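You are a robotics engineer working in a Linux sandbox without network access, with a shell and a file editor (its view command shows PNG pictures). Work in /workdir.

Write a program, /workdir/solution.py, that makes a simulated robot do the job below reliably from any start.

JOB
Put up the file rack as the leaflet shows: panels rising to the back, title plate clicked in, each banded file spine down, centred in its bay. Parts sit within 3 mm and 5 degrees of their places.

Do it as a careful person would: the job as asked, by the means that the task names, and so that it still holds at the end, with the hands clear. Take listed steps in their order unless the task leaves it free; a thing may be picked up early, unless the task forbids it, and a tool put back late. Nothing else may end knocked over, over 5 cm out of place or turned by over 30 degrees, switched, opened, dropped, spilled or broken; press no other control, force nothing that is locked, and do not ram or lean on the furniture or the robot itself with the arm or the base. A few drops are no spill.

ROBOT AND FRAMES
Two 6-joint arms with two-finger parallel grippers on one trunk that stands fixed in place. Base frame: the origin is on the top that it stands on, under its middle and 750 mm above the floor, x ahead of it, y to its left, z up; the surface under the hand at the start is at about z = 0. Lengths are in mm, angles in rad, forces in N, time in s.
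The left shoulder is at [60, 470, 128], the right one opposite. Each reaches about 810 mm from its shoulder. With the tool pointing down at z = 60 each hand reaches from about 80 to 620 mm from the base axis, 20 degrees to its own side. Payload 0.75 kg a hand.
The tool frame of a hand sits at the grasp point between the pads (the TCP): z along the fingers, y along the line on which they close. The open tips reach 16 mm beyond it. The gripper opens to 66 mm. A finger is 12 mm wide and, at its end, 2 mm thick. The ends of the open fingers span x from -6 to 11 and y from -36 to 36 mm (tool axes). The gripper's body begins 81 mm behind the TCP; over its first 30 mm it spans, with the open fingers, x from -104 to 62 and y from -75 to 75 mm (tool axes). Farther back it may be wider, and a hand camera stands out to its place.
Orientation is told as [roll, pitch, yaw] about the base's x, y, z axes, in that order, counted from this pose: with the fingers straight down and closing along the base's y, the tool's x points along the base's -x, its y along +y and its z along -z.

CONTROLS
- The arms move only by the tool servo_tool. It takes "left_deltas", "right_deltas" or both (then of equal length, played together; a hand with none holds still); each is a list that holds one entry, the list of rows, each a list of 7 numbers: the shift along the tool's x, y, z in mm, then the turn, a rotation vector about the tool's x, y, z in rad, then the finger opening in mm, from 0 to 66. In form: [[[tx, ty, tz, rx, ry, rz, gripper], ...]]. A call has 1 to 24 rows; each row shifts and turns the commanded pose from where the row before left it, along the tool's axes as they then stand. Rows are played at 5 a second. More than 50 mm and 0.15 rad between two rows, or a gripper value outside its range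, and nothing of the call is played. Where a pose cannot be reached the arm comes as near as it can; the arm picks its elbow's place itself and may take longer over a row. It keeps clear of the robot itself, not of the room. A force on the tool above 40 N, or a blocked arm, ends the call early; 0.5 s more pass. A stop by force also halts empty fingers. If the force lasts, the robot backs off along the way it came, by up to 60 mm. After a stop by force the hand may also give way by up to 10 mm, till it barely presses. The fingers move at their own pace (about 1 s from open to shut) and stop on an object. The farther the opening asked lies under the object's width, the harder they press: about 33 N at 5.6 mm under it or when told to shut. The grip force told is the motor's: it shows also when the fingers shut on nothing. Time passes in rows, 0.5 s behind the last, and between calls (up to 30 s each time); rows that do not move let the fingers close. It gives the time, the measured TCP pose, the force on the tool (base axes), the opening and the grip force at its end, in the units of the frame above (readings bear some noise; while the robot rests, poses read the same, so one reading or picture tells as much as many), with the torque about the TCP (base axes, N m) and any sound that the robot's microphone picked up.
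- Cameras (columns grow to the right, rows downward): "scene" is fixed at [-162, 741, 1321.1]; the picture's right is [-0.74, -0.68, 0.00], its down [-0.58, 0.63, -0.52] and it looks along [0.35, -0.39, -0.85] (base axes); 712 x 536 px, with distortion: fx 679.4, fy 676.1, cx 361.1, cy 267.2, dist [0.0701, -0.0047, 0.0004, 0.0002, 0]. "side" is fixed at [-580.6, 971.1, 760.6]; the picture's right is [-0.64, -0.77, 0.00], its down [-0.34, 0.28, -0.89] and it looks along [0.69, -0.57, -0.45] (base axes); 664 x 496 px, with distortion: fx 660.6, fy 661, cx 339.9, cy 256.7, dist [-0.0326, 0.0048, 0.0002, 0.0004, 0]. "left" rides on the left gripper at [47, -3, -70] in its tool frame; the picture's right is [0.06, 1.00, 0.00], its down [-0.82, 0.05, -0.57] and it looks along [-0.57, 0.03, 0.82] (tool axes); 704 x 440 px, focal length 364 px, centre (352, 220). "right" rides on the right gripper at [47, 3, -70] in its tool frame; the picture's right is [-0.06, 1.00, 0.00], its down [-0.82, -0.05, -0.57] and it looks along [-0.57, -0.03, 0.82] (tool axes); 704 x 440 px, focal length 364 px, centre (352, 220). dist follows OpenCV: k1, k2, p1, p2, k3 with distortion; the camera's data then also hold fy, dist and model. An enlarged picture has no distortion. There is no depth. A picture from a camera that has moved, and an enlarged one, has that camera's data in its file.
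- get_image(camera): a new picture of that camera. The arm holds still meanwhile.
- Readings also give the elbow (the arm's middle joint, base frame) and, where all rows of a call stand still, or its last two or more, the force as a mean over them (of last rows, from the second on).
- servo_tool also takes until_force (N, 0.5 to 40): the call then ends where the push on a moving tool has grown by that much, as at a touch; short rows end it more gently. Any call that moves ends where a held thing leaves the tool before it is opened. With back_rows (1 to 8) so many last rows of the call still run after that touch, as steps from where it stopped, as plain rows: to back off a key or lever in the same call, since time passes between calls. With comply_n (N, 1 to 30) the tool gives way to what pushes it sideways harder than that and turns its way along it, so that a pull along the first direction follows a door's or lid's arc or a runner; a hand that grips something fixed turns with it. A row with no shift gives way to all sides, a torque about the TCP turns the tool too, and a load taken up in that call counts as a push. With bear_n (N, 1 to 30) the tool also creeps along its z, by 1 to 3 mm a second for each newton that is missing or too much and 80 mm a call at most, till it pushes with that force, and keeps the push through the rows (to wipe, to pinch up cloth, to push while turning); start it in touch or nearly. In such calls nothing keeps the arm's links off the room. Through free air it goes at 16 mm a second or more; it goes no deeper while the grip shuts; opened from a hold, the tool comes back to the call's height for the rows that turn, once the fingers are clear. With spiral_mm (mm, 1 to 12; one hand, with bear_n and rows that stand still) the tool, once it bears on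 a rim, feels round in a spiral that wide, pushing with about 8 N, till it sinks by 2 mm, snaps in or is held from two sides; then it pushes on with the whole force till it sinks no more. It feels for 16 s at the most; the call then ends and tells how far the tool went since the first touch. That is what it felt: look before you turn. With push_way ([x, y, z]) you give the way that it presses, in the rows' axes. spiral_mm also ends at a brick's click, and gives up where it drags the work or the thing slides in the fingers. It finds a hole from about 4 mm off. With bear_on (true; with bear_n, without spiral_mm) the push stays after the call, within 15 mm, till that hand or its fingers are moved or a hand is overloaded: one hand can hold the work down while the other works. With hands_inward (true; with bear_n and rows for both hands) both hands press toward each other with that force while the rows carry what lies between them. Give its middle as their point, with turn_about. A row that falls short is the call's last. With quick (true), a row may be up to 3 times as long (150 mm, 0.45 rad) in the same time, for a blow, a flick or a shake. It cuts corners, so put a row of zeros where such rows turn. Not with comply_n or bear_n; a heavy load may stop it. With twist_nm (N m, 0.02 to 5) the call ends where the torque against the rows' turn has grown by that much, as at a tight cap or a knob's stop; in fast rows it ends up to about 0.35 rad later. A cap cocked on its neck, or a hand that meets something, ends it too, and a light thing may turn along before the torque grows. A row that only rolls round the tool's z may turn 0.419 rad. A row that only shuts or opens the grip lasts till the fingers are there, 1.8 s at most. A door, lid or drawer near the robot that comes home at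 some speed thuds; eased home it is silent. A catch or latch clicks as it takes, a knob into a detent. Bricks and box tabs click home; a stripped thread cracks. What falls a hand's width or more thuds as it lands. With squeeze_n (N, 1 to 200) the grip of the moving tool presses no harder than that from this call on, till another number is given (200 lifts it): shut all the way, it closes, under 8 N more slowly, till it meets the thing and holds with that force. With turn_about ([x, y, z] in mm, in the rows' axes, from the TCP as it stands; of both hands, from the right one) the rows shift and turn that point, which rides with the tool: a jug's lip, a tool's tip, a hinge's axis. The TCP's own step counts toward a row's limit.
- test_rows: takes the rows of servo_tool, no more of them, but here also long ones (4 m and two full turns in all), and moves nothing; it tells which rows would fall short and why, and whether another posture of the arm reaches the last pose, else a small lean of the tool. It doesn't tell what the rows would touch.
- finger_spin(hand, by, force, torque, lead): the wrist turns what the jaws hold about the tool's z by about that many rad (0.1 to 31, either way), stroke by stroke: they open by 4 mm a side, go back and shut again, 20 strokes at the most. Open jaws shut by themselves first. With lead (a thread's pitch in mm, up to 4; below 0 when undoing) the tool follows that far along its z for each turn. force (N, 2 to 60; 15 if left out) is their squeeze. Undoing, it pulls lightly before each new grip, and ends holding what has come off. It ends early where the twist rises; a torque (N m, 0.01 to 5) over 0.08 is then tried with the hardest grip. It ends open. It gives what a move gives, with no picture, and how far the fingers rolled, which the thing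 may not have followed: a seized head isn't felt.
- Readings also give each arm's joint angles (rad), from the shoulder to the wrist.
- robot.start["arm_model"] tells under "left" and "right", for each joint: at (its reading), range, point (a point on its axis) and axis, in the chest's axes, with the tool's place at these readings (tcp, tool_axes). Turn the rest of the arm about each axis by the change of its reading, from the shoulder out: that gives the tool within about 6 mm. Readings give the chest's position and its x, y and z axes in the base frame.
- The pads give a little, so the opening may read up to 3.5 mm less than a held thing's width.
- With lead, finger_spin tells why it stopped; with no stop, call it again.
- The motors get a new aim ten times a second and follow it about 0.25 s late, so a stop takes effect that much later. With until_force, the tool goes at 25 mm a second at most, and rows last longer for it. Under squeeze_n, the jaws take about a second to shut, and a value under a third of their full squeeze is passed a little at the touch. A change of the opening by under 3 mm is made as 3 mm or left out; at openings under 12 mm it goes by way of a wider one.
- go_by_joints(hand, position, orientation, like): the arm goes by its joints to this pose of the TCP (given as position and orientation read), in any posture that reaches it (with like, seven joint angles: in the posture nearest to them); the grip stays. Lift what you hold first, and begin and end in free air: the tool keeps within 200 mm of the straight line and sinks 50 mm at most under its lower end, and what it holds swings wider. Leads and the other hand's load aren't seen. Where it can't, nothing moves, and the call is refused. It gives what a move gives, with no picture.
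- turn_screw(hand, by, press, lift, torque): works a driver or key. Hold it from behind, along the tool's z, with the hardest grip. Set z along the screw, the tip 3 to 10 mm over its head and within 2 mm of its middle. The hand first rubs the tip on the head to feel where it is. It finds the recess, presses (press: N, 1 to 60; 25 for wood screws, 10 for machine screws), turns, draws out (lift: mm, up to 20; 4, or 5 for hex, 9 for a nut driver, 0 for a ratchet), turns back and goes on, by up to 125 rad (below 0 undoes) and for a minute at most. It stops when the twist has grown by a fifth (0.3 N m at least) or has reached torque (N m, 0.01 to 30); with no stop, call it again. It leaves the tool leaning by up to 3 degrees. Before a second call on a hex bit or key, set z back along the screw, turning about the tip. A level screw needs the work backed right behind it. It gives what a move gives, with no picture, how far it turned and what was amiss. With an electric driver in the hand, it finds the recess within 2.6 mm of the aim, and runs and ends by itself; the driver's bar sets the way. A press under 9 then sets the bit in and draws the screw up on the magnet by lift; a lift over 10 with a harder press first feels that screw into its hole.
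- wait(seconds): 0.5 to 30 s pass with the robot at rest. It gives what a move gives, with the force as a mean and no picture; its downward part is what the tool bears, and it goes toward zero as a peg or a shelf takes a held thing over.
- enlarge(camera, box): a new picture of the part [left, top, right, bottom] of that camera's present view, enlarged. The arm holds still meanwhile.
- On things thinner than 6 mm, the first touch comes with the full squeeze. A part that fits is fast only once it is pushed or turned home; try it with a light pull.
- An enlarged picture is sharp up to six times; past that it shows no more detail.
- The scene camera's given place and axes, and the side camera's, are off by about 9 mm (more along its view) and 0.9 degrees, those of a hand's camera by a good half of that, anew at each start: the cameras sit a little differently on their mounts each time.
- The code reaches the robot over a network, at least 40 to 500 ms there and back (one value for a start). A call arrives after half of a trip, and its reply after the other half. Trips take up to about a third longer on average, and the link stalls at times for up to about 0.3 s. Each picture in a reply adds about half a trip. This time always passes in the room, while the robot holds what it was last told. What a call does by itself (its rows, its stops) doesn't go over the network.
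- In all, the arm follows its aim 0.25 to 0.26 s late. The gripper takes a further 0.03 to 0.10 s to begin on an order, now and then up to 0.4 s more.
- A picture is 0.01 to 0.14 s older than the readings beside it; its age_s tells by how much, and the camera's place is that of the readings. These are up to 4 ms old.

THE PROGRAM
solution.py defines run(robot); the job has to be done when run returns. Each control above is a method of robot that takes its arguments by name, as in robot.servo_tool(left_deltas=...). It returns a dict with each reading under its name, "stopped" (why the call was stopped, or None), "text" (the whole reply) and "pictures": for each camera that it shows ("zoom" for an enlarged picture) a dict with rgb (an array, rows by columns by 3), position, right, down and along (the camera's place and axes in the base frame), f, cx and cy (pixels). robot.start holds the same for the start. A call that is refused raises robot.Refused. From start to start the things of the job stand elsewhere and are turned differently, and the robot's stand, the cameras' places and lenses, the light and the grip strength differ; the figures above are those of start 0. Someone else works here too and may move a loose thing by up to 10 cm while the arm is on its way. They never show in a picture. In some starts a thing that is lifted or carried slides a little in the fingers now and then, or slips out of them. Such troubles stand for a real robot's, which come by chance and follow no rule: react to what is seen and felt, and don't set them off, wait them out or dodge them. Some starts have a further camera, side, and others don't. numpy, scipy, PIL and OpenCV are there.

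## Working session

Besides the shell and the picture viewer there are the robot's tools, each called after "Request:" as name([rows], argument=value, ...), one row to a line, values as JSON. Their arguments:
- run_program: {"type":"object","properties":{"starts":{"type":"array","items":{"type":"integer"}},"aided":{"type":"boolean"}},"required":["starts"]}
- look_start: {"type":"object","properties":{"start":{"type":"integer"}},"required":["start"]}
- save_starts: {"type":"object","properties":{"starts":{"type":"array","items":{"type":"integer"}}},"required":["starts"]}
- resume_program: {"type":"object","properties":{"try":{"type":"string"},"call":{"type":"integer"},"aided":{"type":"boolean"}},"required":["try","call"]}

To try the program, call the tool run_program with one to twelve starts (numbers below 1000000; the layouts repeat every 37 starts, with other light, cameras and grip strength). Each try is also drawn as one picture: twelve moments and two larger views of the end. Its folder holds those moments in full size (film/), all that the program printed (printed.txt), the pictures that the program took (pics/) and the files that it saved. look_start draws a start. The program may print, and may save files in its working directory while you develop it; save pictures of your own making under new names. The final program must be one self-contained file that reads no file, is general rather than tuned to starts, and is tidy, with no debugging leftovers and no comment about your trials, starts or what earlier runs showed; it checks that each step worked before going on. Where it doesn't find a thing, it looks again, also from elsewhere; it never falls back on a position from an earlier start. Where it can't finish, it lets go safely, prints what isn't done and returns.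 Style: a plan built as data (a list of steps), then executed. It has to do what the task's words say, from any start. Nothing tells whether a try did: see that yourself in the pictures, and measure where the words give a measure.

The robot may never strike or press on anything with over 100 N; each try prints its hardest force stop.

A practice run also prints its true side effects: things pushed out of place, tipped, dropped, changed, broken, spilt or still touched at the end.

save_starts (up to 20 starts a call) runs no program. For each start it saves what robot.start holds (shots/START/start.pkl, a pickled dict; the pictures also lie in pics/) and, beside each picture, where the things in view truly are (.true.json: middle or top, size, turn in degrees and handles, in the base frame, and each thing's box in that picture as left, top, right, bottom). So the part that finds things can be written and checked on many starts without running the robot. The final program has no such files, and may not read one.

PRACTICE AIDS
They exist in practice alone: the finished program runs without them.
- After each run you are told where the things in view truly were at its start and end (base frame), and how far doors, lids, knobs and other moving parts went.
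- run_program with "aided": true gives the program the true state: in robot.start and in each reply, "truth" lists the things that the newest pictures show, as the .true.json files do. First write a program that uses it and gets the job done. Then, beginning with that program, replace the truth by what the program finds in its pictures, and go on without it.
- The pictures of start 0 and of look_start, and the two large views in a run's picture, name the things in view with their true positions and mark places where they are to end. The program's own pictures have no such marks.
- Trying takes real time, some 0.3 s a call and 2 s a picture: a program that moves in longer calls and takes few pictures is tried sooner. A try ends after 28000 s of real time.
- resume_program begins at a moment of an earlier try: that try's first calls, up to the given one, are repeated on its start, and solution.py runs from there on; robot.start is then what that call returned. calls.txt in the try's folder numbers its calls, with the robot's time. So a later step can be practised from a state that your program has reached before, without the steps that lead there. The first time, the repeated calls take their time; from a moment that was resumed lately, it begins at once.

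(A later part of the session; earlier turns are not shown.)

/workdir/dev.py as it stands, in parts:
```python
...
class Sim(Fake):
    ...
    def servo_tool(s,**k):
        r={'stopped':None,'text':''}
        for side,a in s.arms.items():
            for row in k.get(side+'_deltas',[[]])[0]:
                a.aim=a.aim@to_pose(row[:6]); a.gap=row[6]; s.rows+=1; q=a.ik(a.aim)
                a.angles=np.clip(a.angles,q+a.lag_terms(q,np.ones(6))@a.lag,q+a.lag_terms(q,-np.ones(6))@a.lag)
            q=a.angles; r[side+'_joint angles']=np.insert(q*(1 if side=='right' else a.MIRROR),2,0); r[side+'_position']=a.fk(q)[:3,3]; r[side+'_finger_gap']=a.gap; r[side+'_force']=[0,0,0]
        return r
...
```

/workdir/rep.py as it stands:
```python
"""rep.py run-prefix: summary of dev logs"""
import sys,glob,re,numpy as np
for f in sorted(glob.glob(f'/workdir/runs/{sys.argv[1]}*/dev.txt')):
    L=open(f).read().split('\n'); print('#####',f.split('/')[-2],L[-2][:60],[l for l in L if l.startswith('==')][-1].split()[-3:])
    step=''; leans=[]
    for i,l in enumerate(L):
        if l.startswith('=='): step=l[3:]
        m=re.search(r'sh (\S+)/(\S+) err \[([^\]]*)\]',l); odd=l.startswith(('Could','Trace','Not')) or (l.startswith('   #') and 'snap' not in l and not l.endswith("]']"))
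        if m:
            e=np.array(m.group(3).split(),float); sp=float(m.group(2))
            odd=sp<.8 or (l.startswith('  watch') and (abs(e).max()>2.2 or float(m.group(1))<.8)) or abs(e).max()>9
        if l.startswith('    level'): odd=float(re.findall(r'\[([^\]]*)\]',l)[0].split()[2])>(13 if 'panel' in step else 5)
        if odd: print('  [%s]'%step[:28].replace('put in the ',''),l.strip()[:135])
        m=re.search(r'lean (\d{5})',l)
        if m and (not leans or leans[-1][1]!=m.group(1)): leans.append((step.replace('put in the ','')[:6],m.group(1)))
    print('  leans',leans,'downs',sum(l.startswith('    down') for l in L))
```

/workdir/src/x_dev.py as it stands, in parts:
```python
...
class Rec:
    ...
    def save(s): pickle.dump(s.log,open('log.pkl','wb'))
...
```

Request:
run_program(starts=[237,238,239,240,241,242,243,244], aided=true)

```text
start 237: the program ran to its end; ended at 1173 s after 584 calls; force stops 0; side effects: none; picture: runs/036_start237/film.png
truly, at the start (base frame, mm): slotted rack base middle [312.0, 138.0, 14.0], turned -91.0 degrees; lowest rack panel middle [345.0, 436.0, 50.0], turned -90.0 degrees; low rack panel middle [345.0, 568.0, 60.0], turned -90.0 degrees; medium rack panel middle [345.0, 392.0, 70.0], turned -90.0 degrees; tall rack panel middle [345.0, 524.0, 80.0], turned -90.0 degrees; tallest rack panel middle [345.0, 486.0, 90.0], turned -90.0 degrees; blue banded file middle [366.0, -205.0, 126.0], turned -93.0 degrees; orange banded file middle [373.0, -97.0, 126.0], turned -93.0 degrees; purple banded file middle [363.0, -259.0, 126.0], turned -93.0 degrees; yellow banded file middle [369.0, -151.0, 126.0], turned -93.0 degrees; title plate middle [220.0, 480.0, 25.0], turned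 -90.0 degrees; dusting cloth middle [333.0, -468.0, 83.0], its own corners [[461.0, -451.0, 75.0], [450.0, -437.0, 80.0], [452.0, -434.0, 86.0], [452.0, -460.0, 91.0]], 27% lying open; file rack leaflet middle [553.0, 437.0, 133.0], turned -91.0 degrees; black-spined folder cover middle [411.0, -492.0, 63.0], turned to -0.0 degrees (shut 0.0, open 182.0); sky-blue folder cover middle [433.0, -491.0, 71.0], turned to -0.0 degrees (shut 0.0, open 182.0); sky-blue folder middle [439.0, -478.0, 68.0], turned -98.0 degrees
truly, at the end (base frame, mm): slotted rack base middle [312.0, 138.0, 14.0], turned -91.0 degrees; lowest rack panel middle [252.0, 139.0, 53.0], turned 179.0 degrees; low rack panel middle [292.0, 138.0, 63.0], turned 179.0 degrees; medium rack panel middle [332.0, 138.0, 73.0], turned 179.0 degrees; tall rack panel middle [372.0, 137.0, 83.0], turned 179.0 degrees; tallest rack panel middle [412.0, 136.0, 93.0], turned 179.0 degrees; blue banded file middle [271.0, 138.0, 146.0], turned -1.0 degrees; orange banded file middle [312.0, 138.0, 146.0], turned -2.0 degrees; purple banded file middle [352.0, 137.0, 146.0], turned -1.0 degrees; yellow banded file middle [392.0, 136.0, 146.0], turned -1.0 degrees; title plate middle [208.0, 140.0, 33.0], turned -91.0 degrees; dusting cloth middle [333.0, -468.0, 83.0], its own corners [[461.0, -451.0, 75.0], [450.0, -437.0, 80.0], [452.0, -434.0, 86.0], [452.0, -460.0, 91.0]], 27% lying open; black-spined folder cover middle [411.0, -492.0, 63.0], turned to -0.0 degrees (shut 0.0, open 182.0); sky-blue folder cover middle [433.0, -491.0, 71.0], turned to -0.0 degrees (shut 0.0, open 182.0); black-spined folder middle [416.0, -479.0, 54.0], turned -98.0 degrees; sky-blue folder middle [439.0, -478.0, 68.0],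 turned -98.0 degrees
truly, parts that move: black-spined folder cover turns from 0 (shut) to 182 (open) degrees: -0 at the start, -0 to -0 on the way, -0 at the end; sky-blue folder cover turns from 0 (shut) to 182 (open) degrees: -0 at the start, -0 to -0 on the way, -0 at the end; stationery drawer slides from 0 (shut) to 270 (open) mm: 0 at the start, 0 to 0 on the way, 0 at the end
Could not fetch the yellow file: the right arm was stopped: stopped in row 15 (right hand): the held thing left the tool; the comm
The rack is put up.

start 238: the program ran to its end; ended at 1435 s after 703 calls; force stops 0; side effects: none; picture: runs/036_start238/film.png
truly, at the start (base frame, mm): slotted rack base middle [312.0, 161.0, 14.0], turned -87.0 degrees; lowest rack panel middle [345.0, 486.0, 50.0], turned -90.0 degrees; low rack panel middle [345.0, 618.0, 60.0], turned -90.0 degrees; medium rack panel middle [345.0, 442.0, 70.0], turned -90.0 degrees; tall rack panel middle [345.0, 574.0, 80.0], turned -90.0 degrees; tallest rack panel middle [345.0, 536.0, 90.0], turned -90.0 degrees; blue banded file middle [370.0, -167.0, 126.0], turned -80.0 degrees; orange banded file middle [351.0, -61.0, 126.0], turned -80.0 degrees; purple banded file middle [379.0, -220.0, 126.0], turned -80.0 degrees; yellow banded file middle [360.0, -114.0, 126.0], turned -80.0 degrees; title plate middle [220.0, 530.0, 25.0], turned -90.0 degrees; dusting cloth middle [333.0, -418.0, 83.0], its own corners [[461.0, -401.0, 75.0], [450.0, -387.0, 80.0], [452.0, -384.0, 86.0], [452.0, -410.0, 91.0]], 27% lying open; black-spined folder cover middle [411.0, -442.0, 63.0], turned to -0.0 degrees (shut 0.0, open 182.0); video adapter box flap middle [319.0, -672.0,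 118.0], turned to 0.0 degrees (shut 0.0, open 165.0); sky-blue folder cover middle [433.0, -441.0, 71.0], turned to -0.0 degrees (shut 0.0, open 182.0); sky-blue folder middle [439.0, -428.0, 68.0], turned -98.0 degrees
truly, at the end (base frame, mm): slotted rack base middle [311.0, 174.0, 14.0], turned -87.0 degrees; lowest rack panel middle [251.0, 170.0, 53.0], turned -177.0 degrees; low rack panel middle [291.0, 173.0, 63.0], turned -177.0 degrees; medium rack panel middle [331.0, 175.0, 73.0], turned -177.0 degrees; tall rack panel middle [370.0, 177.0, 83.0], turned -177.0 degrees; tallest rack panel middle [411.0, 179.0, 93.0], turned -177.0 degrees; blue banded file middle [270.0, 172.0, 146.0], turned 2.0 degrees; orange banded file middle [311.0, 173.0, 146.0], turned 4.0 degrees; purple banded file middle [349.0, 176.0, 146.0], turned 3.0 degrees; yellow banded file middle [391.0, 178.0, 146.0], turned 3.0 degrees; title plate middle [207.0, 169.0, 33.0], turned -87.0 degrees; dusting cloth middle [333.0, -418.0, 83.0], its own corners [[461.0, -401.0, 75.0], [450.0, -387.0, 80.0], [452.0, -384.0, 86.0], [452.0, -410.0, 91.0]], 27% lying open; black-spined folder cover middle [411.0, -442.0, 63.0], turned to -0.0 degrees (shut 0.0, open 182.0); sky-blue folder cover middle [433.0, -441.0, 71.0], turned to -0.0 degrees (shut 0.0, open 182.0); sky-blue folder middle [439.0, -428.0, 68.0], turned -98.0 degrees; black-spined folder middle [416.0, -429.0, 54.0], turned -98.0 degrees
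truly, parts that move: black-spined folder cover turns from 0 (shut) to 182 (open) degrees: -0 at the start, -0 to -0 on the way, -0 at the end; video adapter box flap turns from 0 (shut) to 165 (open) degrees: 0 at the start, 0 to 0 on the way, 0 at the end; sky-blue folder cover turns from 0 (shut) to 182 (open) degrees: -0 at the start, -0 to -0 on the way, -0 at the end; stationery drawer slides from 0 (shut) to 270 (open) mm: 0 at the start, 0 to 0 on the way, 0 at the end
The rack is put up.

start 239: the program ran to its end; ended at 1269 s after 600 calls; force stops 0; side effects: none; picture: runs/036_start239/film.png
truly, at the start (base frame, mm): slotted rack base middle [320.0, 10.0, 14.0], turned -90.0 degrees; lowest rack panel middle [345.0, 286.0, 50.0], turned -90.0 degrees; low rack panel middle [345.0, 418.0, 60.0], turned -90.0 degrees; medium rack panel middle [345.0, 242.0, 70.0], turned -90.0 degrees; tall rack panel middle [345.0, 374.0, 80.0], turned -90.0 degrees; tallest rack panel middle [345.0, 336.0, 90.0], turned -90.0 degrees; blue banded file middle [425.0, -330.0, 126.0], turned -81.0 degrees; orange banded file middle [409.0, -224.0, 126.0], turned -81.0 degrees; purple banded file middle [434.0, -384.0, 126.0], turned -81.0 degrees; yellow banded file middle [417.0, -277.0, 126.0], turned -81.0 degrees; title plate middle [220.0, 330.0, 25.0], turned -90.0 degrees; panel holder middle [315.0, 330.0, 10.0], turned -90.0 degrees; file rack leaflet middle [554.0, 280.0, 133.0], turned -90.0 degrees; folder stand middle [421.0, -304.0, 25.0], turned -81.0 degrees; document envelope middle [694.0, -34.0, 186.0], turned -88.0 degrees; document envelope middle [718.0, -33.0, 181.0], turned -88.0 degrees
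truly, at the end (base frame, mm): slotted rack base middle [319.0, 12.0, 14.0], turned -91.0 degrees; lowest rack panel middle [260.0, 12.0, 53.0], turned 179.0 degrees; low rack panel middle [299.0, 11.0, 63.0], turned 179.0 degrees; medium rack panel middle [340.0, 11.0, 73.0], turned 179.0 degrees; tall rack panel middle [379.0, 11.0, 83.0], turned 180.0 degrees; tallest rack panel middle [420.0, 10.0, 93.0], turned 179.0 degrees; blue banded file middle [279.0, 11.0, 146.0], turned -1.0 degrees; orange banded file middle [319.0, 12.0, 146.0], turned 0.0 degrees; purple banded file middle [359.0, 11.0, 146.0], turned 0.0 degrees; yellow banded file middle [400.0, 11.0, 146.0], turned -1.0 degrees; title plate middle [215.0, 13.0, 33.0], turned -91.0 degrees; dusting cloth middle [333.0, -618.0, 83.0], its own corners [[461.0, -602.0, 75.0], [450.0, -587.0, 80.0], [452.0, -584.0, 86.0], [451.0, -610.0, 91.0]], 27% lying open; panel holder middle [318.0, 330.0, 10.0], turned -90.0 degrees; folder stand middle [421.0, -304.0, 25.0], turned -81.0 degrees; black-spined folder middle [416.0, -629.0, 54.0], turned -98.0 degrees; sky-blue folder middle [439.0, -629.0, 68.0], turned -98.0 degrees
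truly, parts that move: black-spined folder cover turns from 0 (shut) to 182 (open) degrees: -0 at the start, -0 to -0 on the way, -0 at the end; stationery drawer slides from 0 (shut) to 270 (open) mm: 0 at the start, 0 to 0 on the way, 0 at the end; sky-blue folder cover turns from 0 (shut) to 182 (open) degrees: -0 at the start, -0 to -0 on the way, -0 at the end
The rack is put up.

start 240: the program ran to its end; ended at 1232 s after 615 calls; force stops 0; side effects: none; picture: runs/036_start240/film.png
truly, at the start (base frame, mm): slotted rack base middle [320.0, 10.0, 14.0], turned -90.0 degrees; lowest rack panel middle [345.0, 286.0, 50.0], turned -90.0 degrees; low rack panel middle [345.0, 418.0, 60.0], turned -90.0 degrees; medium rack panel middle [345.0, 242.0, 70.0], turned -90.0 degrees; tall rack panel middle [345.0, 374.0, 80.0], turned -90.0 degrees; tallest rack panel middle [345.0, 336.0, 90.0], turned -90.0 degrees; blue banded file middle [338.0, -299.0, 126.0], turned -90.0 degrees; orange banded file middle [338.0, -191.0, 126.0], turned -90.0 degrees; purple banded file middle [338.0, -353.0, 126.0], turned -90.0 degrees; yellow banded file middle [338.0, -245.0, 126.0], turned -90.0 degrees; title plate middle [220.0, 330.0, 25.0], turned -90.0 degrees; panel holder middle [315.0, 330.0, 10.0], turned -90.0 degrees; file rack leaflet middle [554.0, 280.0, 133.0], turned -90.0 degrees; folder stand middle [338.0, -272.0, 25.0], turned -90.0 degrees; document envelope middle [694.0, -34.0, 186.0], turned -88.0 degrees; document envelope middle [718.0, -33.0, 181.0], turned -88.0 degrees
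truly, at the end (base frame, mm): slotted rack base middle [318.0, 39.0, 14.0], turned -91.0 degrees; lowest rack panel middle [258.0, 39.0, 53.0], turned 179.0 degrees; low rack panel middle [298.0, 39.0, 63.0], turned 179.0 degrees; medium rack panel middle [338.0, 38.0, 73.0], turned 179.0 degrees; tall rack panel middle [377.0, 38.0, 83.0], turned 179.0 degrees; tallest rack panel middle [421.0, 37.0, 93.0], turned 179.0 degrees; blue banded file middle [278.0, 39.0, 146.0], turned -1.0 degrees; orange banded file middle [317.0, 38.0, 146.0], turned -1.0 degrees; purple banded file middle [356.0, 38.0, 146.0], turned -1.0 degrees; yellow banded file middle [408.0, 38.0, 145.0], turned -1.0 degrees; title plate middle [214.0, 40.0, 33.0], turned -91.0 degrees; dusting cloth middle [333.0, -618.0, 83.0], its own corners [[461.0, -602.0, 75.0], [450.0, -587.0, 80.0], [452.0, -584.0, 86.0], [451.0, -610.0, 91.0]], 27% lying open; panel holder middle [315.0, 330.0, 10.0], turned -90.0 degrees; folder stand middle [338.0, -272.0, 25.0], turned -90.0 degrees; black-spined folder middle [416.0, -629.0, 54.0], turned -98.0 degrees; sky-blue folder middle [439.0, -629.0, 68.0], turned -98.0 degrees
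truly, parts that move: black-spined folder cover turns from 0 (shut) to 182 (open) degrees: -0 at the start, -0 to -0 on the way, -0 at the end
Could not put in the blue file: the blue file is not where it was.
The rack is put up.

start 241: the program ran to its end; ended at 1300 s after 635 calls; force stops 0; side effects: rack blue is still touched; picture: runs/036_start241/film.png
truly, at the start (base frame, mm): slotted rack base middle [320.0, 160.0, 14.0], turned -90.0 degrees; lowest rack panel middle [345.0, 436.0, 50.0], turned -90.0 degrees; low rack panel middle [345.0, 568.0, 60.0], turned -90.0 degrees; medium rack panel middle [345.0, 392.0, 70.0], turned -90.0 degrees; tall rack panel middle [345.0, 524.0, 80.0], turned -90.0 degrees; tallest rack panel middle [345.0, 486.0, 90.0], turned -90.0 degrees; blue banded file middle [382.0, -190.0, 126.0], turned -104.0 degrees; orange banded file middle [407.0, -85.0, 126.0], turned -104.0 degrees; purple banded file middle [369.0, -243.0, 126.0], turned -104.0 degrees; yellow banded file middle [394.0, -138.0, 126.0], turned -104.0 degrees; title plate middle [220.0, 480.0, 25.0], turned -90.0 degrees; dusting cloth middle [333.0, -468.0, 83.0], its own corners [[461.0, -451.0, 75.0], [450.0, -437.0, 80.0], [452.0, -434.0, 86.0], [452.0, -460.0, 91.0]], 27% lying open; black-spined folder cover middle [411.0, -492.0, 63.0], turned to -0.0 degrees (shut 0.0, open 182.0); sky-blue folder cover middle [433.0, -491.0, 71.0], turned to -0.0 degrees (shut 0.0, open 182.0); sky-blue folder middle [439.0, -478.0, 68.0], turned -98.0 degrees; panel holder middle [315.0, 480.0, 10.0], turned -90.0 degrees
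truly, at the end (base frame, mm): slotted rack base middle [319.0, 178.0, 14.0], turned -90.0 degrees; lowest rack panel middle [259.0, 177.0, 53.0], turned -180.0 degrees; low rack panel middle [299.0, 177.0, 63.0], turned -180.0 degrees; medium rack panel middle [339.0, 177.0, 73.0], turned -180.0 degrees; tall rack panel middle [379.0, 177.0, 83.0], turned -180.0 degrees; tallest rack panel middle [419.0, 177.0, 93.0], turned 180.0 degrees; blue banded file middle [78.0, 108.0, 73.0], turned 17.0 degrees; orange banded file middle [319.0, 176.0, 146.0], turned 0.0 degrees; purple banded file middle [360.0, 177.0, 146.0], turned 0.0 degrees; yellow banded file middle [400.0, 177.0, 146.0], turned 0.0 degrees; title plate middle [215.0, 177.0, 33.0], turned -90.0 degrees; dusting cloth middle [333.0, -468.0, 83.0], its own corners [[461.0, -451.0, 75.0], [450.0, -437.0, 80.0], [452.0, -434.0, 86.0], [452.0, -460.0, 91.0]], 27% lying open; black-spined folder cover middle [411.0, -492.0, 63.0], turned to -0.0 degrees (shut 0.0, open 182.0); sky-blue folder cover middle [433.0, -491.0, 71.0], turned to -0.0 degrees (shut 0.0, open 182.0); black-spined folder middle [416.0, -479.0, 54.0], turned -98.0 degrees; sky-blue folder middle [439.0, -478.0, 68.0], turned -98.0 degrees
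truly, parts that move: black-spined folder cover turns from 0 (shut) to 182 (open) degrees: -0 at the start, -0 to -0 on the way, -0 at the end; sky-blue folder cover turns from 0 (shut) to 182 (open) degrees: -0 at the start, -0 to -0 on the way, -0 at the end
Could not put in the blue file: the blue file is not where it was.
Could not put in the blue file: the blue file is not where it was.
Could not put in the blue file: the blue file is not between the fingers.
Could not put in the blue file: the blue file is not between the fingers.
Not done: put in the blue file; clear the hands

start 242: the program ran to its end; ended at 1440 s after 703 calls; force stops 0; side effects: none; picture: runs/036_start242/film.png
truly, at the start (base frame, mm): slotted rack base middle [320.0, 210.0, 14.0], turned -90.0 degrees; lowest rack panel middle [345.0, 486.0, 50.0], turned -90.0 degrees; low rack panel middle [345.0, 618.0, 60.0], turned -90.0 degrees; medium rack panel middle [345.0, 442.0, 70.0], turned -90.0 degrees; tall rack panel middle [345.0, 574.0, 80.0], turned -90.0 degrees; tallest rack panel middle [345.0, 536.0, 90.0], turned -90.0 degrees; blue banded file middle [374.0, -99.0, 126.0], turned -85.0 degrees; orange banded file middle [365.0, 9.0, 126.0], turned -85.0 degrees; purple banded file middle [379.0, -153.0, 126.0], turned -85.0 degrees; yellow banded file middle [370.0, -45.0, 126.0], turned -85.0 degrees; title plate middle [220.0, 530.0, 25.0], turned -90.0 degrees; dusting cloth middle [333.0, -418.0, 83.0], its own corners [[461.0, -401.0, 75.0], [450.0, -387.0, 80.0], [452.0, -384.0, 86.0], [452.0, -410.0, 91.0]], 27% lying open; black-spined folder cover middle [411.0, -442.0, 63.0], turned to -0.0 degrees (shut 0.0, open 182.0);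 sky-blue folder cover middle [433.0, -441.0, 71.0], turned to -0.0 degrees (shut 0.0, open 182.0); video adapter box flap middle [319.0, -672.0, 118.0], turned to 0.0 degrees (shut 0.0, open 165.0); sky-blue folder middle [439.0, -428.0, 68.0], turned -98.0 degrees
truly, at the end (base frame, mm): slotted rack base middle [321.0, 239.0, 14.0], turned -90.0 degrees; lowest rack panel middle [261.0, 239.0, 53.0], turned 180.0 degrees; low rack panel middle [301.0, 239.0, 63.0], turned 180.0 degrees; medium rack panel middle [341.0, 239.0, 73.0], turned 180.0 degrees; tall rack panel middle [381.0, 239.0, 83.0], turned 180.0 degrees; tallest rack panel middle [421.0, 239.0, 93.0], turned 180.0 degrees; blue banded file middle [282.0, 240.0, 146.0], turned 0.0 degrees; orange banded file middle [321.0, 238.0, 146.0], turned 0.0 degrees; purple banded file middle [361.0, 239.0, 146.0], turned 0.0 degrees; yellow banded file middle [401.0, 239.0, 146.0], turned -1.0 degrees; title plate middle [217.0, 240.0, 33.0], turned -91.0 degrees; dusting cloth middle [333.0, -418.0, 83.0], its own corners [[461.0, -401.0, 75.0], [450.0, -387.0, 80.0], [452.0, -384.0, 86.0], [452.0, -410.0, 91.0]], 27% lying open; black-spined folder cover middle [411.0, -442.0, 63.0], turned to -0.0 degrees (shut 0.0, open 182.0); sky-blue folder cover middle [433.0, -441.0, 71.0], turned to -0.0 degrees (shut 0.0, open 182.0); black-spined folder middle [416.0, -429.0, 54.0], turned -98.0 degrees; sky-blue folder middle [439.0, -428.0, 68.0], turned -98.0 degrees
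truly, parts that move: black-spined folder cover turns from 0 (shut) to 182 (open) degrees: -0 at the start, -0 to -0 on the way, -0 at the end; sky-blue folder cover turns from 0 (shut) to 182 (open) degrees: -0 at the start, -0 to -0 on the way, -0 at the end; video adapter box flap turns from 0 (shut) to 165 (open) degrees: 0 at the start, 0 to 0 on the way, 0 at the end; stationery drawer slides from 0 (shut) to 270 (open) mm: 0 at the start, 0 to 0 on the way, 0 at the end
Could not put in the 170 mm panel: the left arm was stopped: stopped in row 6 (left hand): the held thing left the tool; the comma
The rack is put up.

start 243: the program ran to its end; ended at 1253 s after 597 calls; force stops 0; side effects: none; picture: runs/036_start243/film.png
truly, at the start (base frame, mm): slotted rack base middle [319.0, 204.0, 14.0], turned -90.0 degrees; lowest rack panel middle [345.0, 486.0, 50.0], turned -90.0 degrees; low rack panel middle [345.0, 618.0, 60.0], turned -90.0 degrees; medium rack panel middle [345.0, 442.0, 70.0], turned -90.0 degrees; tall rack panel middle [345.0, 574.0, 80.0], turned -90.0 degrees; tallest rack panel middle [345.0, 536.0, 90.0], turned -90.0 degrees; blue banded file middle [365.0, -109.0, 126.0], turned -82.0 degrees; orange banded file middle [351.0, -2.0, 126.0], turned -82.0 degrees; purple banded file middle [373.0, -162.0, 126.0], turned -82.0 degrees; yellow banded file middle [358.0, -55.0, 126.0], turned -82.0 degrees; title plate middle [220.0, 530.0, 25.0], turned -90.0 degrees; dusting cloth middle [333.0, -418.0, 83.0], its own corners [[461.0, -401.0, 75.0], [450.0, -387.0, 80.0], [452.0, -384.0, 86.0], [452.0, -410.0, 91.0]], 27% lying open; black-spined folder cover middle [411.0, -442.0, 63.0], turned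 to -0.0 degrees (shut 0.0, open 182.0); sky-blue folder cover middle [433.0, -441.0, 71.0], turned to -0.0 degrees (shut 0.0, open 182.0); video adapter box flap middle [319.0, -672.0, 118.0], turned to 0.0 degrees (shut 0.0, open 165.0); panel holder middle [315.0, 530.0, 10.0], turned -90.0 degrees
truly, at the end (base frame, mm): slotted rack base middle [319.0, 234.0, 14.0], turned -90.0 degrees; lowest rack panel middle [259.0, 234.0, 53.0], turned 180.0 degrees; low rack panel middle [299.0, 234.0, 63.0], turned 180.0 degrees; medium rack panel middle [339.0, 233.0, 73.0], turned 179.0 degrees; tall rack panel middle [379.0, 233.0, 83.0], turned 180.0 degrees; tallest rack panel middle [419.0, 233.0, 93.0], turned 180.0 degrees; blue banded file middle [280.0, 234.0, 146.0], turned -1.0 degrees; orange banded file middle [319.0, 234.0, 146.0], turned -1.0 degrees; purple banded file middle [360.0, 233.0, 146.0], turned -1.0 degrees; yellow banded file middle [399.0, 233.0, 146.0], turned -1.0 degrees; title plate middle [215.0, 235.0, 33.0], turned -90.0 degrees; dusting cloth middle [333.0, -418.0, 83.0], its own corners [[461.0, -401.0, 75.0], [450.0, -387.0, 80.0], [452.0, -384.0, 86.0], [452.0, -410.0, 91.0]], 27% lying open; black-spined folder cover middle [411.0, -442.0, 63.0], turned to -0.0 degrees (shut 0.0, open 182.0); sky-blue folder cover middle [433.0, -441.0, 71.0], turned to -0.0 degrees (shut 0.0, open 182.0); black-spined folder middle [416.0, -429.0, 54.0], turned -98.0 degrees; sky-blue folder middle [439.0, -428.0, 68.0], turned -98.0 degrees
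truly, parts that move: black-spined folder cover turns from 0 (shut) to 182 (open) degrees: -0 at the start, -0 to -0 on the way, -0 at the end; sky-blue folder cover turns from 0 (shut) to 182 (open) degrees: -0 at the start, -0 to -0 on the way, -0 at the end; video adapter box flap turns from 0 (shut) to 165 (open) degrees: 0 at the start, 0 to 0 on the way, 0 at the end; stationery drawer slides from 0 (shut) to 270 (open) mm: 0 at the start, 0 to 0 on the way, 0 at the end
Could not put in the purple file: the left arm was stopped: stopped in row 5 (left hand): the held thing left the tool; the comman
The rack is put up.

start 244: the program ran to its end; ended at 816 s after 415 calls; force stops 0; side effects: rack yellow is still touched; picture: runs/036_start244/film.png
truly, at the start (base frame, mm): slotted rack base middle [320.0, 10.0, 14.0], turned -90.0 degrees; lowest rack panel middle [345.0, 286.0, 50.0], turned -90.0 degrees; low rack panel middle [345.0, 418.0, 60.0], turned -90.0 degrees; medium rack panel middle [345.0, 242.0, 70.0], turned -90.0 degrees; tall rack panel middle [345.0, 374.0, 80.0], turned -90.0 degrees; tallest rack panel middle [345.0, 336.0, 90.0], turned -90.0 degrees; blue banded file middle [426.0, -297.0, 126.0], turned -83.0 degrees; orange banded file middle [413.0, -190.0, 126.0], turned -83.0 degrees; purple banded file middle [433.0, -351.0, 126.0], turned -83.0 degrees; yellow banded file middle [420.0, -244.0, 126.0], turned -83.0 degrees; title plate middle [220.0, 330.0, 25.0], turned -90.0 degrees; panel holder middle [315.0, 330.0, 10.0], turned -90.0 degrees; file rack leaflet middle [554.0, 280.0, 133.0], turned -90.0 degrees; folder stand middle [423.0, -271.0, 25.0], turned -83.0 degrees; document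 envelope middle [694.0, -34.0, 186.0], turned -88.0 degrees; document envelope middle [718.0, -33.0, 181.0], turned -88.0 degrees
truly, at the end (base frame, mm): slotted rack base middle [318.0, 37.0, 14.0], turned -91.0 degrees; lowest rack panel middle [258.0, 37.0, 53.0], turned 179.0 degrees; low rack panel middle [297.0, 37.0, 63.0], turned 179.0 degrees; medium rack panel middle [338.0, 37.0, 73.0], turned 179.0 degrees; tall rack panel middle [378.0, 37.0, 83.0], turned 179.0 degrees; tallest rack panel middle [418.0, 36.0, 93.0], turned 180.0 degrees; blue banded file middle [426.0, -297.0, 126.0], turned -83.0 degrees; orange banded file middle [413.0, -190.0, 126.0], turned -83.0 degrees; purple banded file middle [433.0, -351.0, 126.0], turned -83.0 degrees; yellow banded file middle [50.0, 42.0, 104.0], turned 0.0 degrees; title plate middle [214.0, 38.0, 33.0], turned -91.0 degrees; dusting cloth middle [333.0, -618.0, 83.0], its own corners [[461.0, -602.0, 75.0], [450.0, -587.0, 80.0], [452.0, -584.0, 86.0], [451.0, -610.0, 91.0]], 27% lying open; panel holder middle [318.0, 330.0, 10.0], turned -90.0 degrees; index card middle [360.0, 570.0, 1.0], turned -87.0 degrees; black-spined folder middle [416.0, -629.0, 54.0], turned -98.0 degrees; sky-blue folder middle [439.0, -629.0, 68.0], turned -98.0 degrees
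truly, parts that move: black-spined folder cover turns from 0 (shut) to 182 (open) degrees: -0 at the start, -0 to -0 on the way, -0 at the end; sky-blue folder cover turns from 0 (shut) to 182 (open) degrees: -0 at the start, -0 to -0 on the way, -0 at the end
Could not put in the yellow file: the yellow file is not where it was.
Could not put in the yellow file: the yellow file is not to be found.
Could not put in the yellow file: the yellow file is not to be found.
Could not put in the yellow file: the yellow file is not to be found.
Not done: put in the yellow file; fetch the purple file; put in the purple file; fetch the orange file; put in the orange file; fe
```

```bash
cd /workdir && python rep.py 036 | cut -c1-200
```

```text
##### 036_start237 The rack is put up. ['581', '1157.6', '204']
  [130 mm panel 0 11] watch 130 mm sh 0.96/0.92 err [-0.1 -1.1  2.3] t4 fault [ 0.67  0.88 54.26] [-0.22 -4.05  0.22]
  [straighten the panels 0 241 ] post base sh 0.63/0.63 err [-4.  -1.3]
  [straighten the panels 0 241 ] POST base sh 0.63/0.63 err [-4.  -1.3]
  [straighten the panels 0 241 ] watch 170 mm sh 0.96/0.98 err [ 0.9  2.3 -0.4] t0 lean 00000 fault [-1.77  0.85 -0.36] [0.06 0.04 0.05]
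  [fetch the yellow file 0 309 ] #322 ['heard: thud', 'stopped in row 15 (right hand): the held thing left the tool; the commanded pose is now the measured one']
  [fetch the yellow file 0 309 ] Could not fetch the yellow file: the right arm was stopped: stopped in row 15 (right hand): the held thing left the tool; the commanded
  leans [('90 mm ', '00200'), ('straig', '00000')] downs 6
##### 036_start238 The rack is put up. ['700', '1419.7', '217']
  [find the title plate 0 47 10] found title  sh 0.00/0.97 err [10.7  4.4 -1.1] t0
  [150 mm panel 0 10] hover [1.] 150 mm sh 0.00/1.00 err [ 9.7 -0.5  0.3] t0
  [110 mm panel 0 17] hover [1.] 110 mm sh 0.00/1.00 err [11.  -1.   0.5] t0
  [title plate 0 243] watch title  sh 0.96/1.00 err [ 0.8  2.6 -0.8] t3 fault [ 2.78  0.94 43.19] [ 0.28 -2.99  0.51]
  [fetch the orange file 0 545 ] hover [0.77 0.91] orange sh 0.00/0.77 err [-1.9 -3.6 -0.4] t0
  leans [('90 mm ', '13000'), ('straig', '03000'), ('straig', '20000'), ('straig', '00000')] downs 9
##### 036_start239 The rack is put up. ['597', '1254.0', '195']
  [170 mm panel 0 51] watch 170 mm sh 0.98/0.96 err [-0.5 -2.8  1.6] t2 fault [-1.67 -0.49 50.57] [-0.74 -1.47 -0.63]
  [170 mm panel 0 51] watch 170 mm sh 0.98/0.94 err [ 0.4 -2.9  1.5] t4 fault [-1.53 -0.59 39.51] [-0.33 -3.9   0.06]
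  [title plate 0 234] watch title  sh 0.98/1.00 err [-0.8  3.5 -0.4] t0 lean 00000 fault [-0.06  0.38 -0.39] [-0.45  0.61 -0.13]
  [yellow file 0 311] watch yellow sh 0.96/0.99 err [-0.2 -2.6 -0.5] t0 lean 00000 fault [1.15 0.23 0.05] [-0.25  0.01 -0.09]
  [yellow file 0 311] watch yellow sh 0.98/0.99 err [ 0.1 -2.5 -0.4] t0 lean 00000 fault [ 0.2  -0.15  0.06] [-0.15  0.01 -0.16]
  [yellow file 0 311] watch yellow sh 0.97/0.99 err [-0.9 -2.3 -0.4] t0 lean 00000 fault [ 0.38 -0.11  0.11] [-0.06  0.   -0.19]
  [fetch the purple file 0 363 ] hover [0.89 0.8 ] purple sh 0.00/0.89 err [-9.8 -3.8 -0.6] t0
  [orange file 0 462] post base sh 0.70/0.70 err [-5.1 -3. ]
  [fetch the blue file 0 511 10] hover [0.91] blue f sh 0.00/0.91 err [-14.8  -3.6   3.5] t0
  [blue file 0 533 1] watch blue f sh 0.92/0.86 err [-0.3  2.3 -0.5] t0 lean 00000 fault [-1.07  0.31  0.03] [-0.11 -0.03 -0.37]
  leans [('90 mm ', '00000')] downs 8
##### 036_start240 The rack is put up. ['612', '1216.4', '179']
  [170 mm panel 0 71] level [-0.11 -0.81 13.11]
  [straighten the panels 0 275 ] post base sh 0.73/0.73 err [1.9 4.2]
  [straighten the panels 0 275 ] POST base sh 0.77/0.77 err [0.7 2.7]
  [straighten the panels 0 275 ] watch 170 mm sh 0.84/0.94 err [ 0.6  2.9 -0.2] t0 lean 00000 fault [-1.03  0.58 -0.24] [-0.01  0.06  0.05]
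  [blue file 0 561 1] hover [0.67] blue f sh 0.00/0.67 err [-0.1  4.7 -0.7] t0
  [blue file 0 561 1] Could not put in the blue file: the blue file is not where it was.
  leans [('90 mm ', '00000'), ('purple', '30000')] downs 7
##### 036_start241 Not done: put in the blue file; clear the hands ['613', '1251.5', '197']
  [blue file 0 568 1] hover [0.62] blue f sh 0.00/0.62 err [47.5  3.1 44.2] t55
  [blue file 0 568 1] Could not put in the blue file: the blue file is not where it was.
  [blue file 1 573 1] desk blue f sh 0.00/0.53 err [164.2 128.3  44.5] t56
  [blue file 1 573 1] post base sh 0.49/0.49 err [-5.6  1. ]
  [blue file 1 573 1] watch blue f sh 0.94/0.78 err [210.8  44.6  72. ] t56 fault [-24.33  -9.76  -0.49] [-0.19 -0.   -3.84]
  [blue file 1 573 1] hover [0.49] blue f sh 0.00/0.49 err [215.8  44.3  72.3] t56 lean 00000
  [blue file 1 573 1] Could not put in the blue file: the blue file is not where it was.
  [blue file 2 592 1] watch blue f sh 0.96/0.75 err [207.5  39.1  73.1] t56 fault [-29.84  -6.37   0.59] [-0.48 -0.08 -3.39]
  [blue file 2 592 1] hover [0.73] blue f sh 0.00/0.73 err [195.1  39.8  73.3] t56 lean 00000
  [blue file 2 592 1] Could not put in the blue file: the blue file is not between the fingers.
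  [blue file 3 613 1] watch blue f sh 0.94/0.78 err [210.7  45.6  72.1] t56 fault [-24.16  -9.55  -0.36] [-0.21  0.18 -3.89]
  [blue file 3 613 1] hover [0.87] blue f sh 0.00/0.87 err [198.8  46.4  72.3] t56 lean 00000
  [blue file 3 613 1] Could not put in the blue file: the blue file is not between the fingers.
  [blue file 3 613 1] Not done: put in the blue file; clear the hands
  leans [('90 mm ', '00300'), ('straig', '00000')] downs 4
##### 036_start242 The rack is put up. ['699', '1421.6', '259']
  [170 mm panel 0 70] #78 ['stopped in row 6 (left hand): the held thing left the tool; the commanded pose is now the measured one']
  [170 mm panel 0 70] Could not put in the 170 mm panel: the left arm was stopped: stopped in row 6 (left hand): the held thing left the tool; the commanded 
  [purple file 0 483] hover [0.76] purple sh 0.00/0.76 err [ 1.3  1.9 -1.5] t0
  [blue file 0 653 1] hover [0.8] blue f sh 0.00/0.80 err [ 3.4  9.2 -1.6] t0
  leans [('90 mm ', '32000'), ('straig', '12000'), ('straig', '01000'), ('straig', '00000')] downs 9
##### 036_start243 The rack is put up. ['594', '1237.1', '211']
  [fetch the purple file 0 347 ] hover [0.75 0.73] purple sh 0.00/0.75 err [ 1.2 -3.1 -2.7] t0
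  [purple file 0 370] #379 ['stopped in row 5 (left hand): the held thing left the tool; the commanded pose is now the measured one']
  [purple file 0 370] Could not put in the purple file: the left arm was stopped: stopped in row 5 (left hand): the held thing left the tool; the commanded p
  [purple file 1 383] watch purple sh 0.93/0.76 err [-1.1 -0.2  0.9] t0 fault [-1.75 -0.88 23.38] [ 0.02  0.54 -0.28]
  leans [('90 mm ', '00000')] downs 7
##### 036_start244 Not done: put in the yellow file; fetch the purple file; put ['384', '752.6', '104']
  [straighten the panels 0 276 ] post base sh 0.78/0.78 err [-3.4  1.4]
  [yellow file 0 323] hover [0.65 0.98] yellow sh 0.00/0.65 err [69.2 -0.5 13.6] t31
  [yellow file 0 323] Could not put in the yellow file: the yellow file is not where it was.
  [yellow file 1 328] desk yellow sh 0.00/0.61 err [ 165.6 -131.8   13.5] t31
  [yellow file 1 328] watch yellow sh 0.94/0.52 err [339.9 -37.8  41.1] t31 fault [-32.56   7.97  -0.43] [ 0.17 -0.31 -3.28]
  [yellow file 1 328] found yellow sh 0.00/0.61 err [ 317.1 -303.7   21. ] t31
  [yellow file 1 328] found yellow sh 0.00/0.62 err [ 320.5 -305.1   20.3] t31
  [yellow file 1 328] Could not put in the yellow file: the yellow file is not to be found.
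  [yellow file 2 356] desk yellow sh 0.00/0.51 err [ 160.4 -130.6   13.5] t31
  [yellow file 2 356] watch yellow sh 0.88/0.57 err [355.8 -32.9  40.9] t31 fault [-27.48  -7.9   -0.56] [ 0.48 -0.2  -1.37]
  [yellow file 2 356] found yellow sh 0.00/0.59 err [ 324.5 -291.3   21.4] t31
  [yellow file 2 356] found yellow sh 0.00/0.60 err [ 320.5 -289.1   21.9] t31
  [yellow file 2 356] Could not put in the yellow file: the yellow file is not to be found.
  [yellow file 3 384] desk yellow sh 0.00/0.64 err [146.7 -80.   13.5] t31
  [yellow file 3 384] watch yellow sh 0.87/0.59 err [356.5 -31.2  41.3] t31 fault [-25.75  -8.66  -0.22] [0.2  0.27 2.1 ]
  [yellow file 3 384] found yellow sh 0.00/0.50 err [ 422.4 -292.6   21.7] t31
  [yellow file 3 384] found yellow sh 0.00/0.56 err [ 315.1 -302.1   21.1] t31
  [yellow file 3 384] Could not put in the yellow file: the yellow file is not to be found.
  [yellow file 3 384] Not done: put in the yellow file; fetch the purple file; put in the purple file; fetch the orange file; put in the orange file; fetch t
  leans [('90 mm ', '00000')] downs 0
```

```bash
cd /workdir; sed -n '/== fetch the yellow/,/== put in the yellow file 1/p' runs/036_start244/dev.txt | cut -c1-170; sed -n '/== fetch the blue/,/== put in the blue file 1/p' runs/036_start241/dev.txt | cut -c1-170;  sed -n '/== put in the yellow/,/== fetch the orange/p' runs/036_start240/dev.txt | cut -c1-170; grep -h '    stand' runs/03[016]*/dev.txt | python -c "
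import sys,re,numpy as np
R=np.array([[float(x) for x in re.findall(r'-?\d+\.?\d*',l)] for l in sys.stdin]); np.set_printoptions(precision=2,suppress=True); print(len(R)); print(np.percentile(R,[0,5,25,50,75,95,100],axis=0))"
```

```text
== fetch the yellow file 0 304 577.3 75
  hover [0.95 0.72] yellow sh 0.00/0.95 err [ 1.2 -1.1 -1.4] t0
    stand [ 4.43  0.9  -1.51] [-0.03 -0.71  0.43]
== put in the yellow file 0 323 633.5 83
  hover [0.65 0.98] yellow sh 0.00/0.65 err [69.2 -0.5 13.6] t31
Could not put in the yellow file: the yellow file is not where it was.
== put in the yellow file 1 328 641.7 83
== fetch the blue file 0 545 1103.5 176
  hover [0.84] blue f sh 0.00/0.84 err [-3.7 -1.   1.6] t0
    stand [ 4.18 -0.56  0.91] [-0.1  -0.97  0.2 ]
== put in the blue file 0 568 1165.8 181
  hover [0.62] blue f sh 0.00/0.62 err [47.5  3.1 44.2] t55
Could not put in the blue file: the blue file is not where it was.
== put in the blue file 1 573 1174.1 182
== put in the yellow file 0 327 647.5 86
  hover [0.98 0.56] yellow sh 0.00/0.98 err [ 0.9 -3.1 -1.5] t0
  post base sh 0.81/0.81 err [-0.5  3.6]
  watch yellow sh 0.80/0.92 err [-0.4  1.1  1.2] t0 fault [20.24  1.44 43.72] [ 0.68  0.28 -0.23]
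    down [-1.25 -0.66  2.02] [-0.21  0.43  0.34] [0. 0.]
  watch yellow sh 0.88/0.97 err [-0.1  1.6 -0.8] t1 lean 00000 fault [ 0.78  0.1  -0.3 ] [-0.66  0.01  0.2 ]
    down [-0.04  0.29 -0.  ] [-0.12  0.05  0.1 ] [-0.23  0.38]
  watch yellow sh 0.86/0.97 err [ 0.1  0.9 -0.8] t0 lean 00000 fault [ 0.07 -0.08 -0.35] [-0.26  0.02  0.08]
  watch yellow sh 0.89/0.96 err [-0.3  1.  -0.8] t0 lean 00000 fault [ 0.07  0.26 -0.31] [-0.29  0.01  0.08]
== fetch the purple file 0 384 750.3 106
  hover [0.84] purple sh 0.00/0.84 err [ 0.9 -3.6 -1.1] t0
    stand [ 3.64  0.06 -1.24] [-0.04 -0.6  -0.21]
== put in the purple file 0 405 808.8 110
  hover [0.91] purple sh 0.00/0.91 err [ 2.1 -1.5 -1. ] t0
  post base sh 0.91/0.91 err [-0.1  3.4]
  watch purple sh 0.90/0.95 err [-0.8 -0.1  0.9] t0 fault [16.97  4.82 43.39] [-0.   -0.1  -0.42]
    down [-2.23 -0.4  -1.2 ] [-0.17  0.48  0.32] [-0.24  0.56]
  watch purple sh 0.89/0.96 err [-0.2  0.5 -0.7] t0 lean 00000 fault [ 0.64 -0.79 -0.2 ] [-0.4   0.    0.19]
    down [-1.71 -0.1  -0.38] [-0.24  0.29  0.23] [-0.43  1.04]
  watch purple sh 0.92/0.97 err [-0.1  0.9 -0.6] t0 lean 00000 fault [-2.02  0.05 -0.08] [-0.27 -0.    0.63]
    down [-1.17  1.75  0.03] [0.11 0.37 0.19] [0.17 1.19]
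  watch purple sh 0.93/0.98 err [-0.2  0.6 -0.7] t0 lean 00000 fault [-0.27  1.23 -0.2 ] [-0.01  0.    0.18]
  watch purple sh 0.93/0.98 err [ 0.2  0.7 -0.7] t0 lean 30000 fault [-0.15  1.77 -0.19] [-0.14  0.    0.14]
== fetch the orange file 0 469 921.7 134
91
[[-0.14 -2.13 -3.73 -0.48 -2.77 -0.33]
 [ 1.04 -1.86 -2.58 -0.3  -2.06 -0.23]
 [ 2.67 -0.77 -1.17 -0.11 -1.12 -0.13]
 [ 3.64 -0.13  0.78 -0.03 -0.8   0.  ]
 [ 5.07  0.42  2.94  0.04 -0.59  0.13]
 [ 8.62  1.17 10.34  0.18 -0.3   0.26]
 [12.65  2.09 17.65  0.34 -0.01  0.44]]
```

View /workdir/runs/036_start244/film.png

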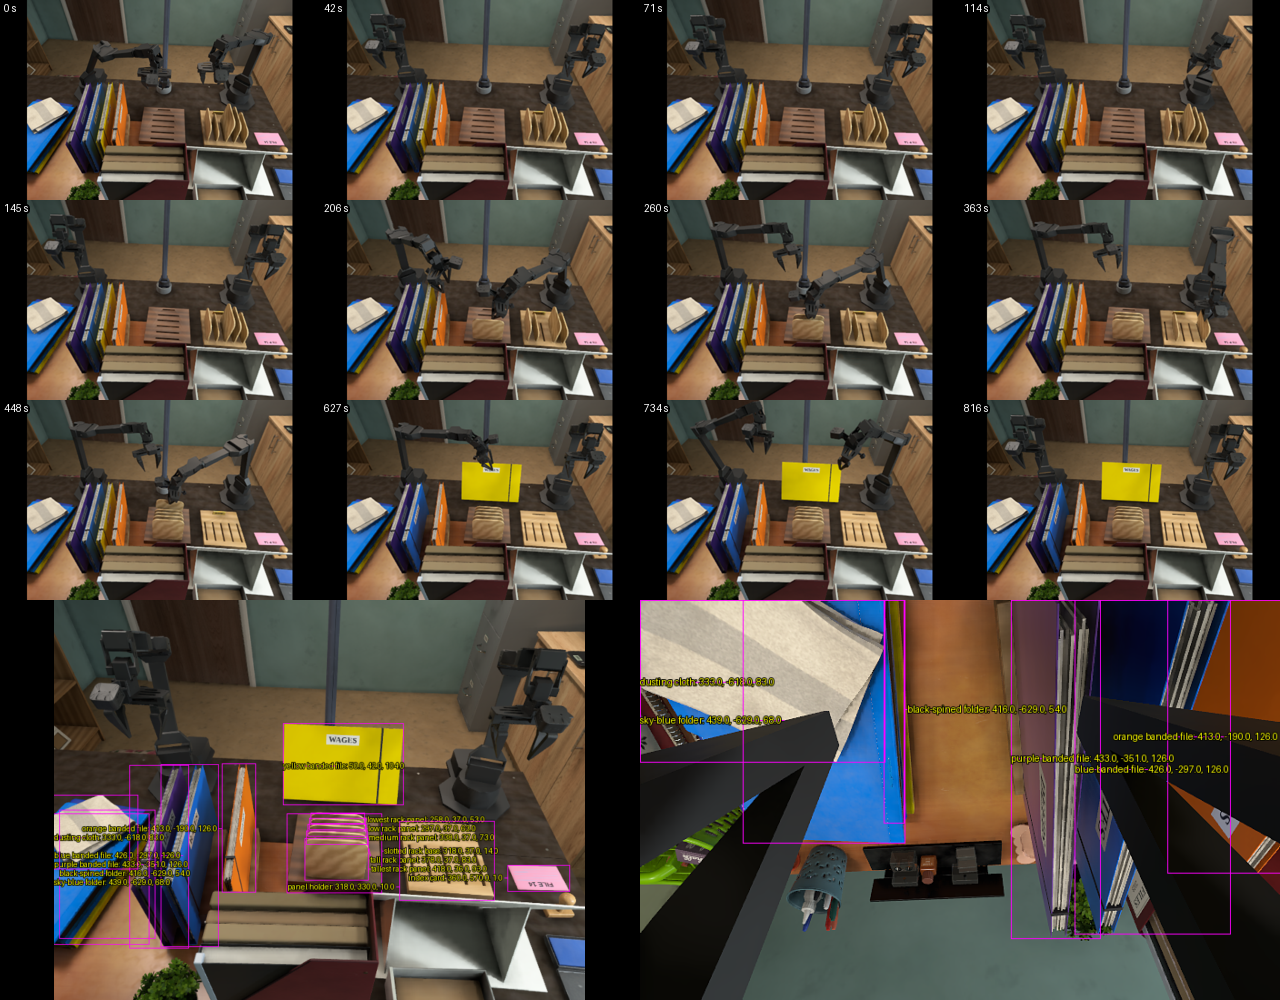

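```bash
cd /workdir && sed -n '317,328p' runs/036_start244/calls.txt | cut -c1-100; sed -n '560,572p' runs/036_start241/calls.txt | cut -c1-100
```

```text
317 618.6 s servo_tool
318 620.6 s servo_tool
319 622.6 s servo_tool
320 624.2 s servo_tool
321 626.6 s servo_tool
322 631.9 s servo_tool
323 633.5 s servo_tool
324 634.7 s servo_tool
325 639.5 s servo_tool
326 639.5 s get_image
327 640.7 s servo_tool
328 641.7 s servo_tool
560 1148.1 s servo_tool
561 1150.1 s servo_tool
562 1151.5 s servo_tool
563 1152.8 s servo_tool
564 1154.8 s servo_tool
565 1156.8 s servo_tool
566 1159.2 s servo_tool
567 1163.8 s servo_tool
568 1165.8 s servo_tool
569 1167.0 s servo_tool
570 1171.8 s servo_tool
571 1171.9 s get_image
572 1173.1 s servo_tool
```

```bash
cd /workdir && cat > solution.py <<'E'
import numpy as np
from PIL import Image
def run(robot):
    def show(tag,r):
        p=robot.get_image(camera='scene')
        t=[t for t in p['truth'] if t['name'].startswith('yellow')][0]
        print(tag,r['time'],r['right_position'],r['right_orientation'],r['right_force'],r['right_ft_torque'],r['right_finger_gap'],'|',t['centre'],t['yaw'],t['tilt'])
    show('start',robot.start)
    Image.fromarray(robot.get_image(camera='right')['pictures']['right']['rgb']).save('a.png')
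    r=robot.servo_tool(right_deltas=[[[0,0,0,0,0,0,60]]*2]); show('open',r)
    Image.fromarray(robot.get_image(camera='right')['pictures']['right']['rgb']).save('b.png')
    for k in range(3):
        r=robot.wait(seconds=0.5); show('wait',r)
E
```

```text
(no output)
```

Request:
resume_program(try="036_start244", call=319, aided=true)

```text
start 244: the program ran to its end; ended at 629 s after 11 calls; force stops 0; side effects: none; picture: runs/037_start244/film.png
truly, at the start (base frame, mm): slotted rack base middle [320.0, 10.0, 14.0], turned -90.0 degrees; lowest rack panel middle [345.0, 286.0, 50.0], turned -90.0 degrees; low rack panel middle [345.0, 418.0, 60.0], turned -90.0 degrees; medium rack panel middle [345.0, 242.0, 70.0], turned -90.0 degrees; tall rack panel middle [345.0, 374.0, 80.0], turned -90.0 degrees; tallest rack panel middle [345.0, 336.0, 90.0], turned -90.0 degrees; blue banded file middle [426.0, -297.0, 126.0], turned -83.0 degrees; orange banded file middle [413.0, -190.0, 126.0], turned -83.0 degrees; purple banded file middle [433.0, -351.0, 126.0], turned -83.0 degrees; yellow banded file middle [420.0, -244.0, 126.0], turned -83.0 degrees; title plate middle [220.0, 330.0, 25.0], turned -90.0 degrees; panel holder middle [315.0, 330.0, 10.0], turned -90.0 degrees; file rack leaflet middle [554.0, 280.0, 133.0], turned -90.0 degrees; folder stand middle [423.0, -271.0, 25.0], turned -83.0 degrees; document envelope middle [694.0, -34.0, 186.0], turned -88.0 degrees; document envelope middle [718.0, -33.0, 181.0], turned -88.0 degrees
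truly, at the end (base frame, mm): slotted rack base middle [318.0, 37.0, 14.0], turned -91.0 degrees; lowest rack panel middle [258.0, 37.0, 53.0], turned 179.0 degrees; low rack panel middle [297.0, 37.0, 63.0], turned 179.0 degrees; medium rack panel middle [338.0, 37.0, 73.0], turned 179.0 degrees; tall rack panel middle [378.0, 37.0, 83.0], turned 179.0 degrees; tallest rack panel middle [418.0, 36.0, 93.0], turned 180.0 degrees; blue banded file middle [426.0, -297.0, 126.0], turned -83.0 degrees; orange banded file middle [413.0, -190.0, 126.0], turned -83.0 degrees; purple banded file middle [433.0, -351.0, 126.0], turned -83.0 degrees; yellow banded file middle [113.0, 42.0, 118.0], turned 0.0 degrees; title plate middle [214.0, 38.0, 33.0], turned -91.0 degrees; panel holder middle [318.0, 330.0, 10.0], turned -90.0 degrees; index card middle [360.0, 570.0, 1.0], turned -87.0 degrees; rubber stamp middle [460.0, 580.0, 39.0], turned -85.0 degrees; file rack leaflet middle [554.0, 280.0, 133.0], turned -90.0 degrees
truly, parts that move: black-spined folder cover turns from 0 (shut) to 182 (open) degrees: -0 at the start, -0 to -0 on the way, -0 at the end
start 622.6 [114.8, 40.6, 224.9] [-0.042, -0.611, 1.62] [-0.3, 2.2, 7.4] [-0.57, -0.05, 0.04] 17.6 | [114.0, 42.0, 118.0] 0.0 0
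open 624.4 [115.6, 40.2, 221.9] [-0.044, -0.611, 1.621] [1.0, 3.7, 3.0] [-0.18, 0.06, 0.05] 60.1 | [113.0, 42.0, 118.0] 0.0 0
wait 625.9 [115.6, 40.2, 221.8] [-0.044, -0.611, 1.621] [0.3, 0.2, 0.9] [-0.08, 0.02, 0.01] 60.1 | [113.0, 42.0, 118.0] 0.0 0
wait 627.1 [115.6, 40.2, 221.8] [-0.044, -0.612, 1.621] [0.9, 0.6, 0.0] [-0.05, 0.03, -0.02] 60.1 | [113.0, 42.0, 118.0] 0.0 0
wait 628.4 [115.6, 40.2, 221.9] [-0.044, -0.612, 1.621] [0.5, 0.9, -0.3] [-0.05, 0.04, 0.01] 60.1 | [113.0, 42.0, 118.0] 0.0 0
```

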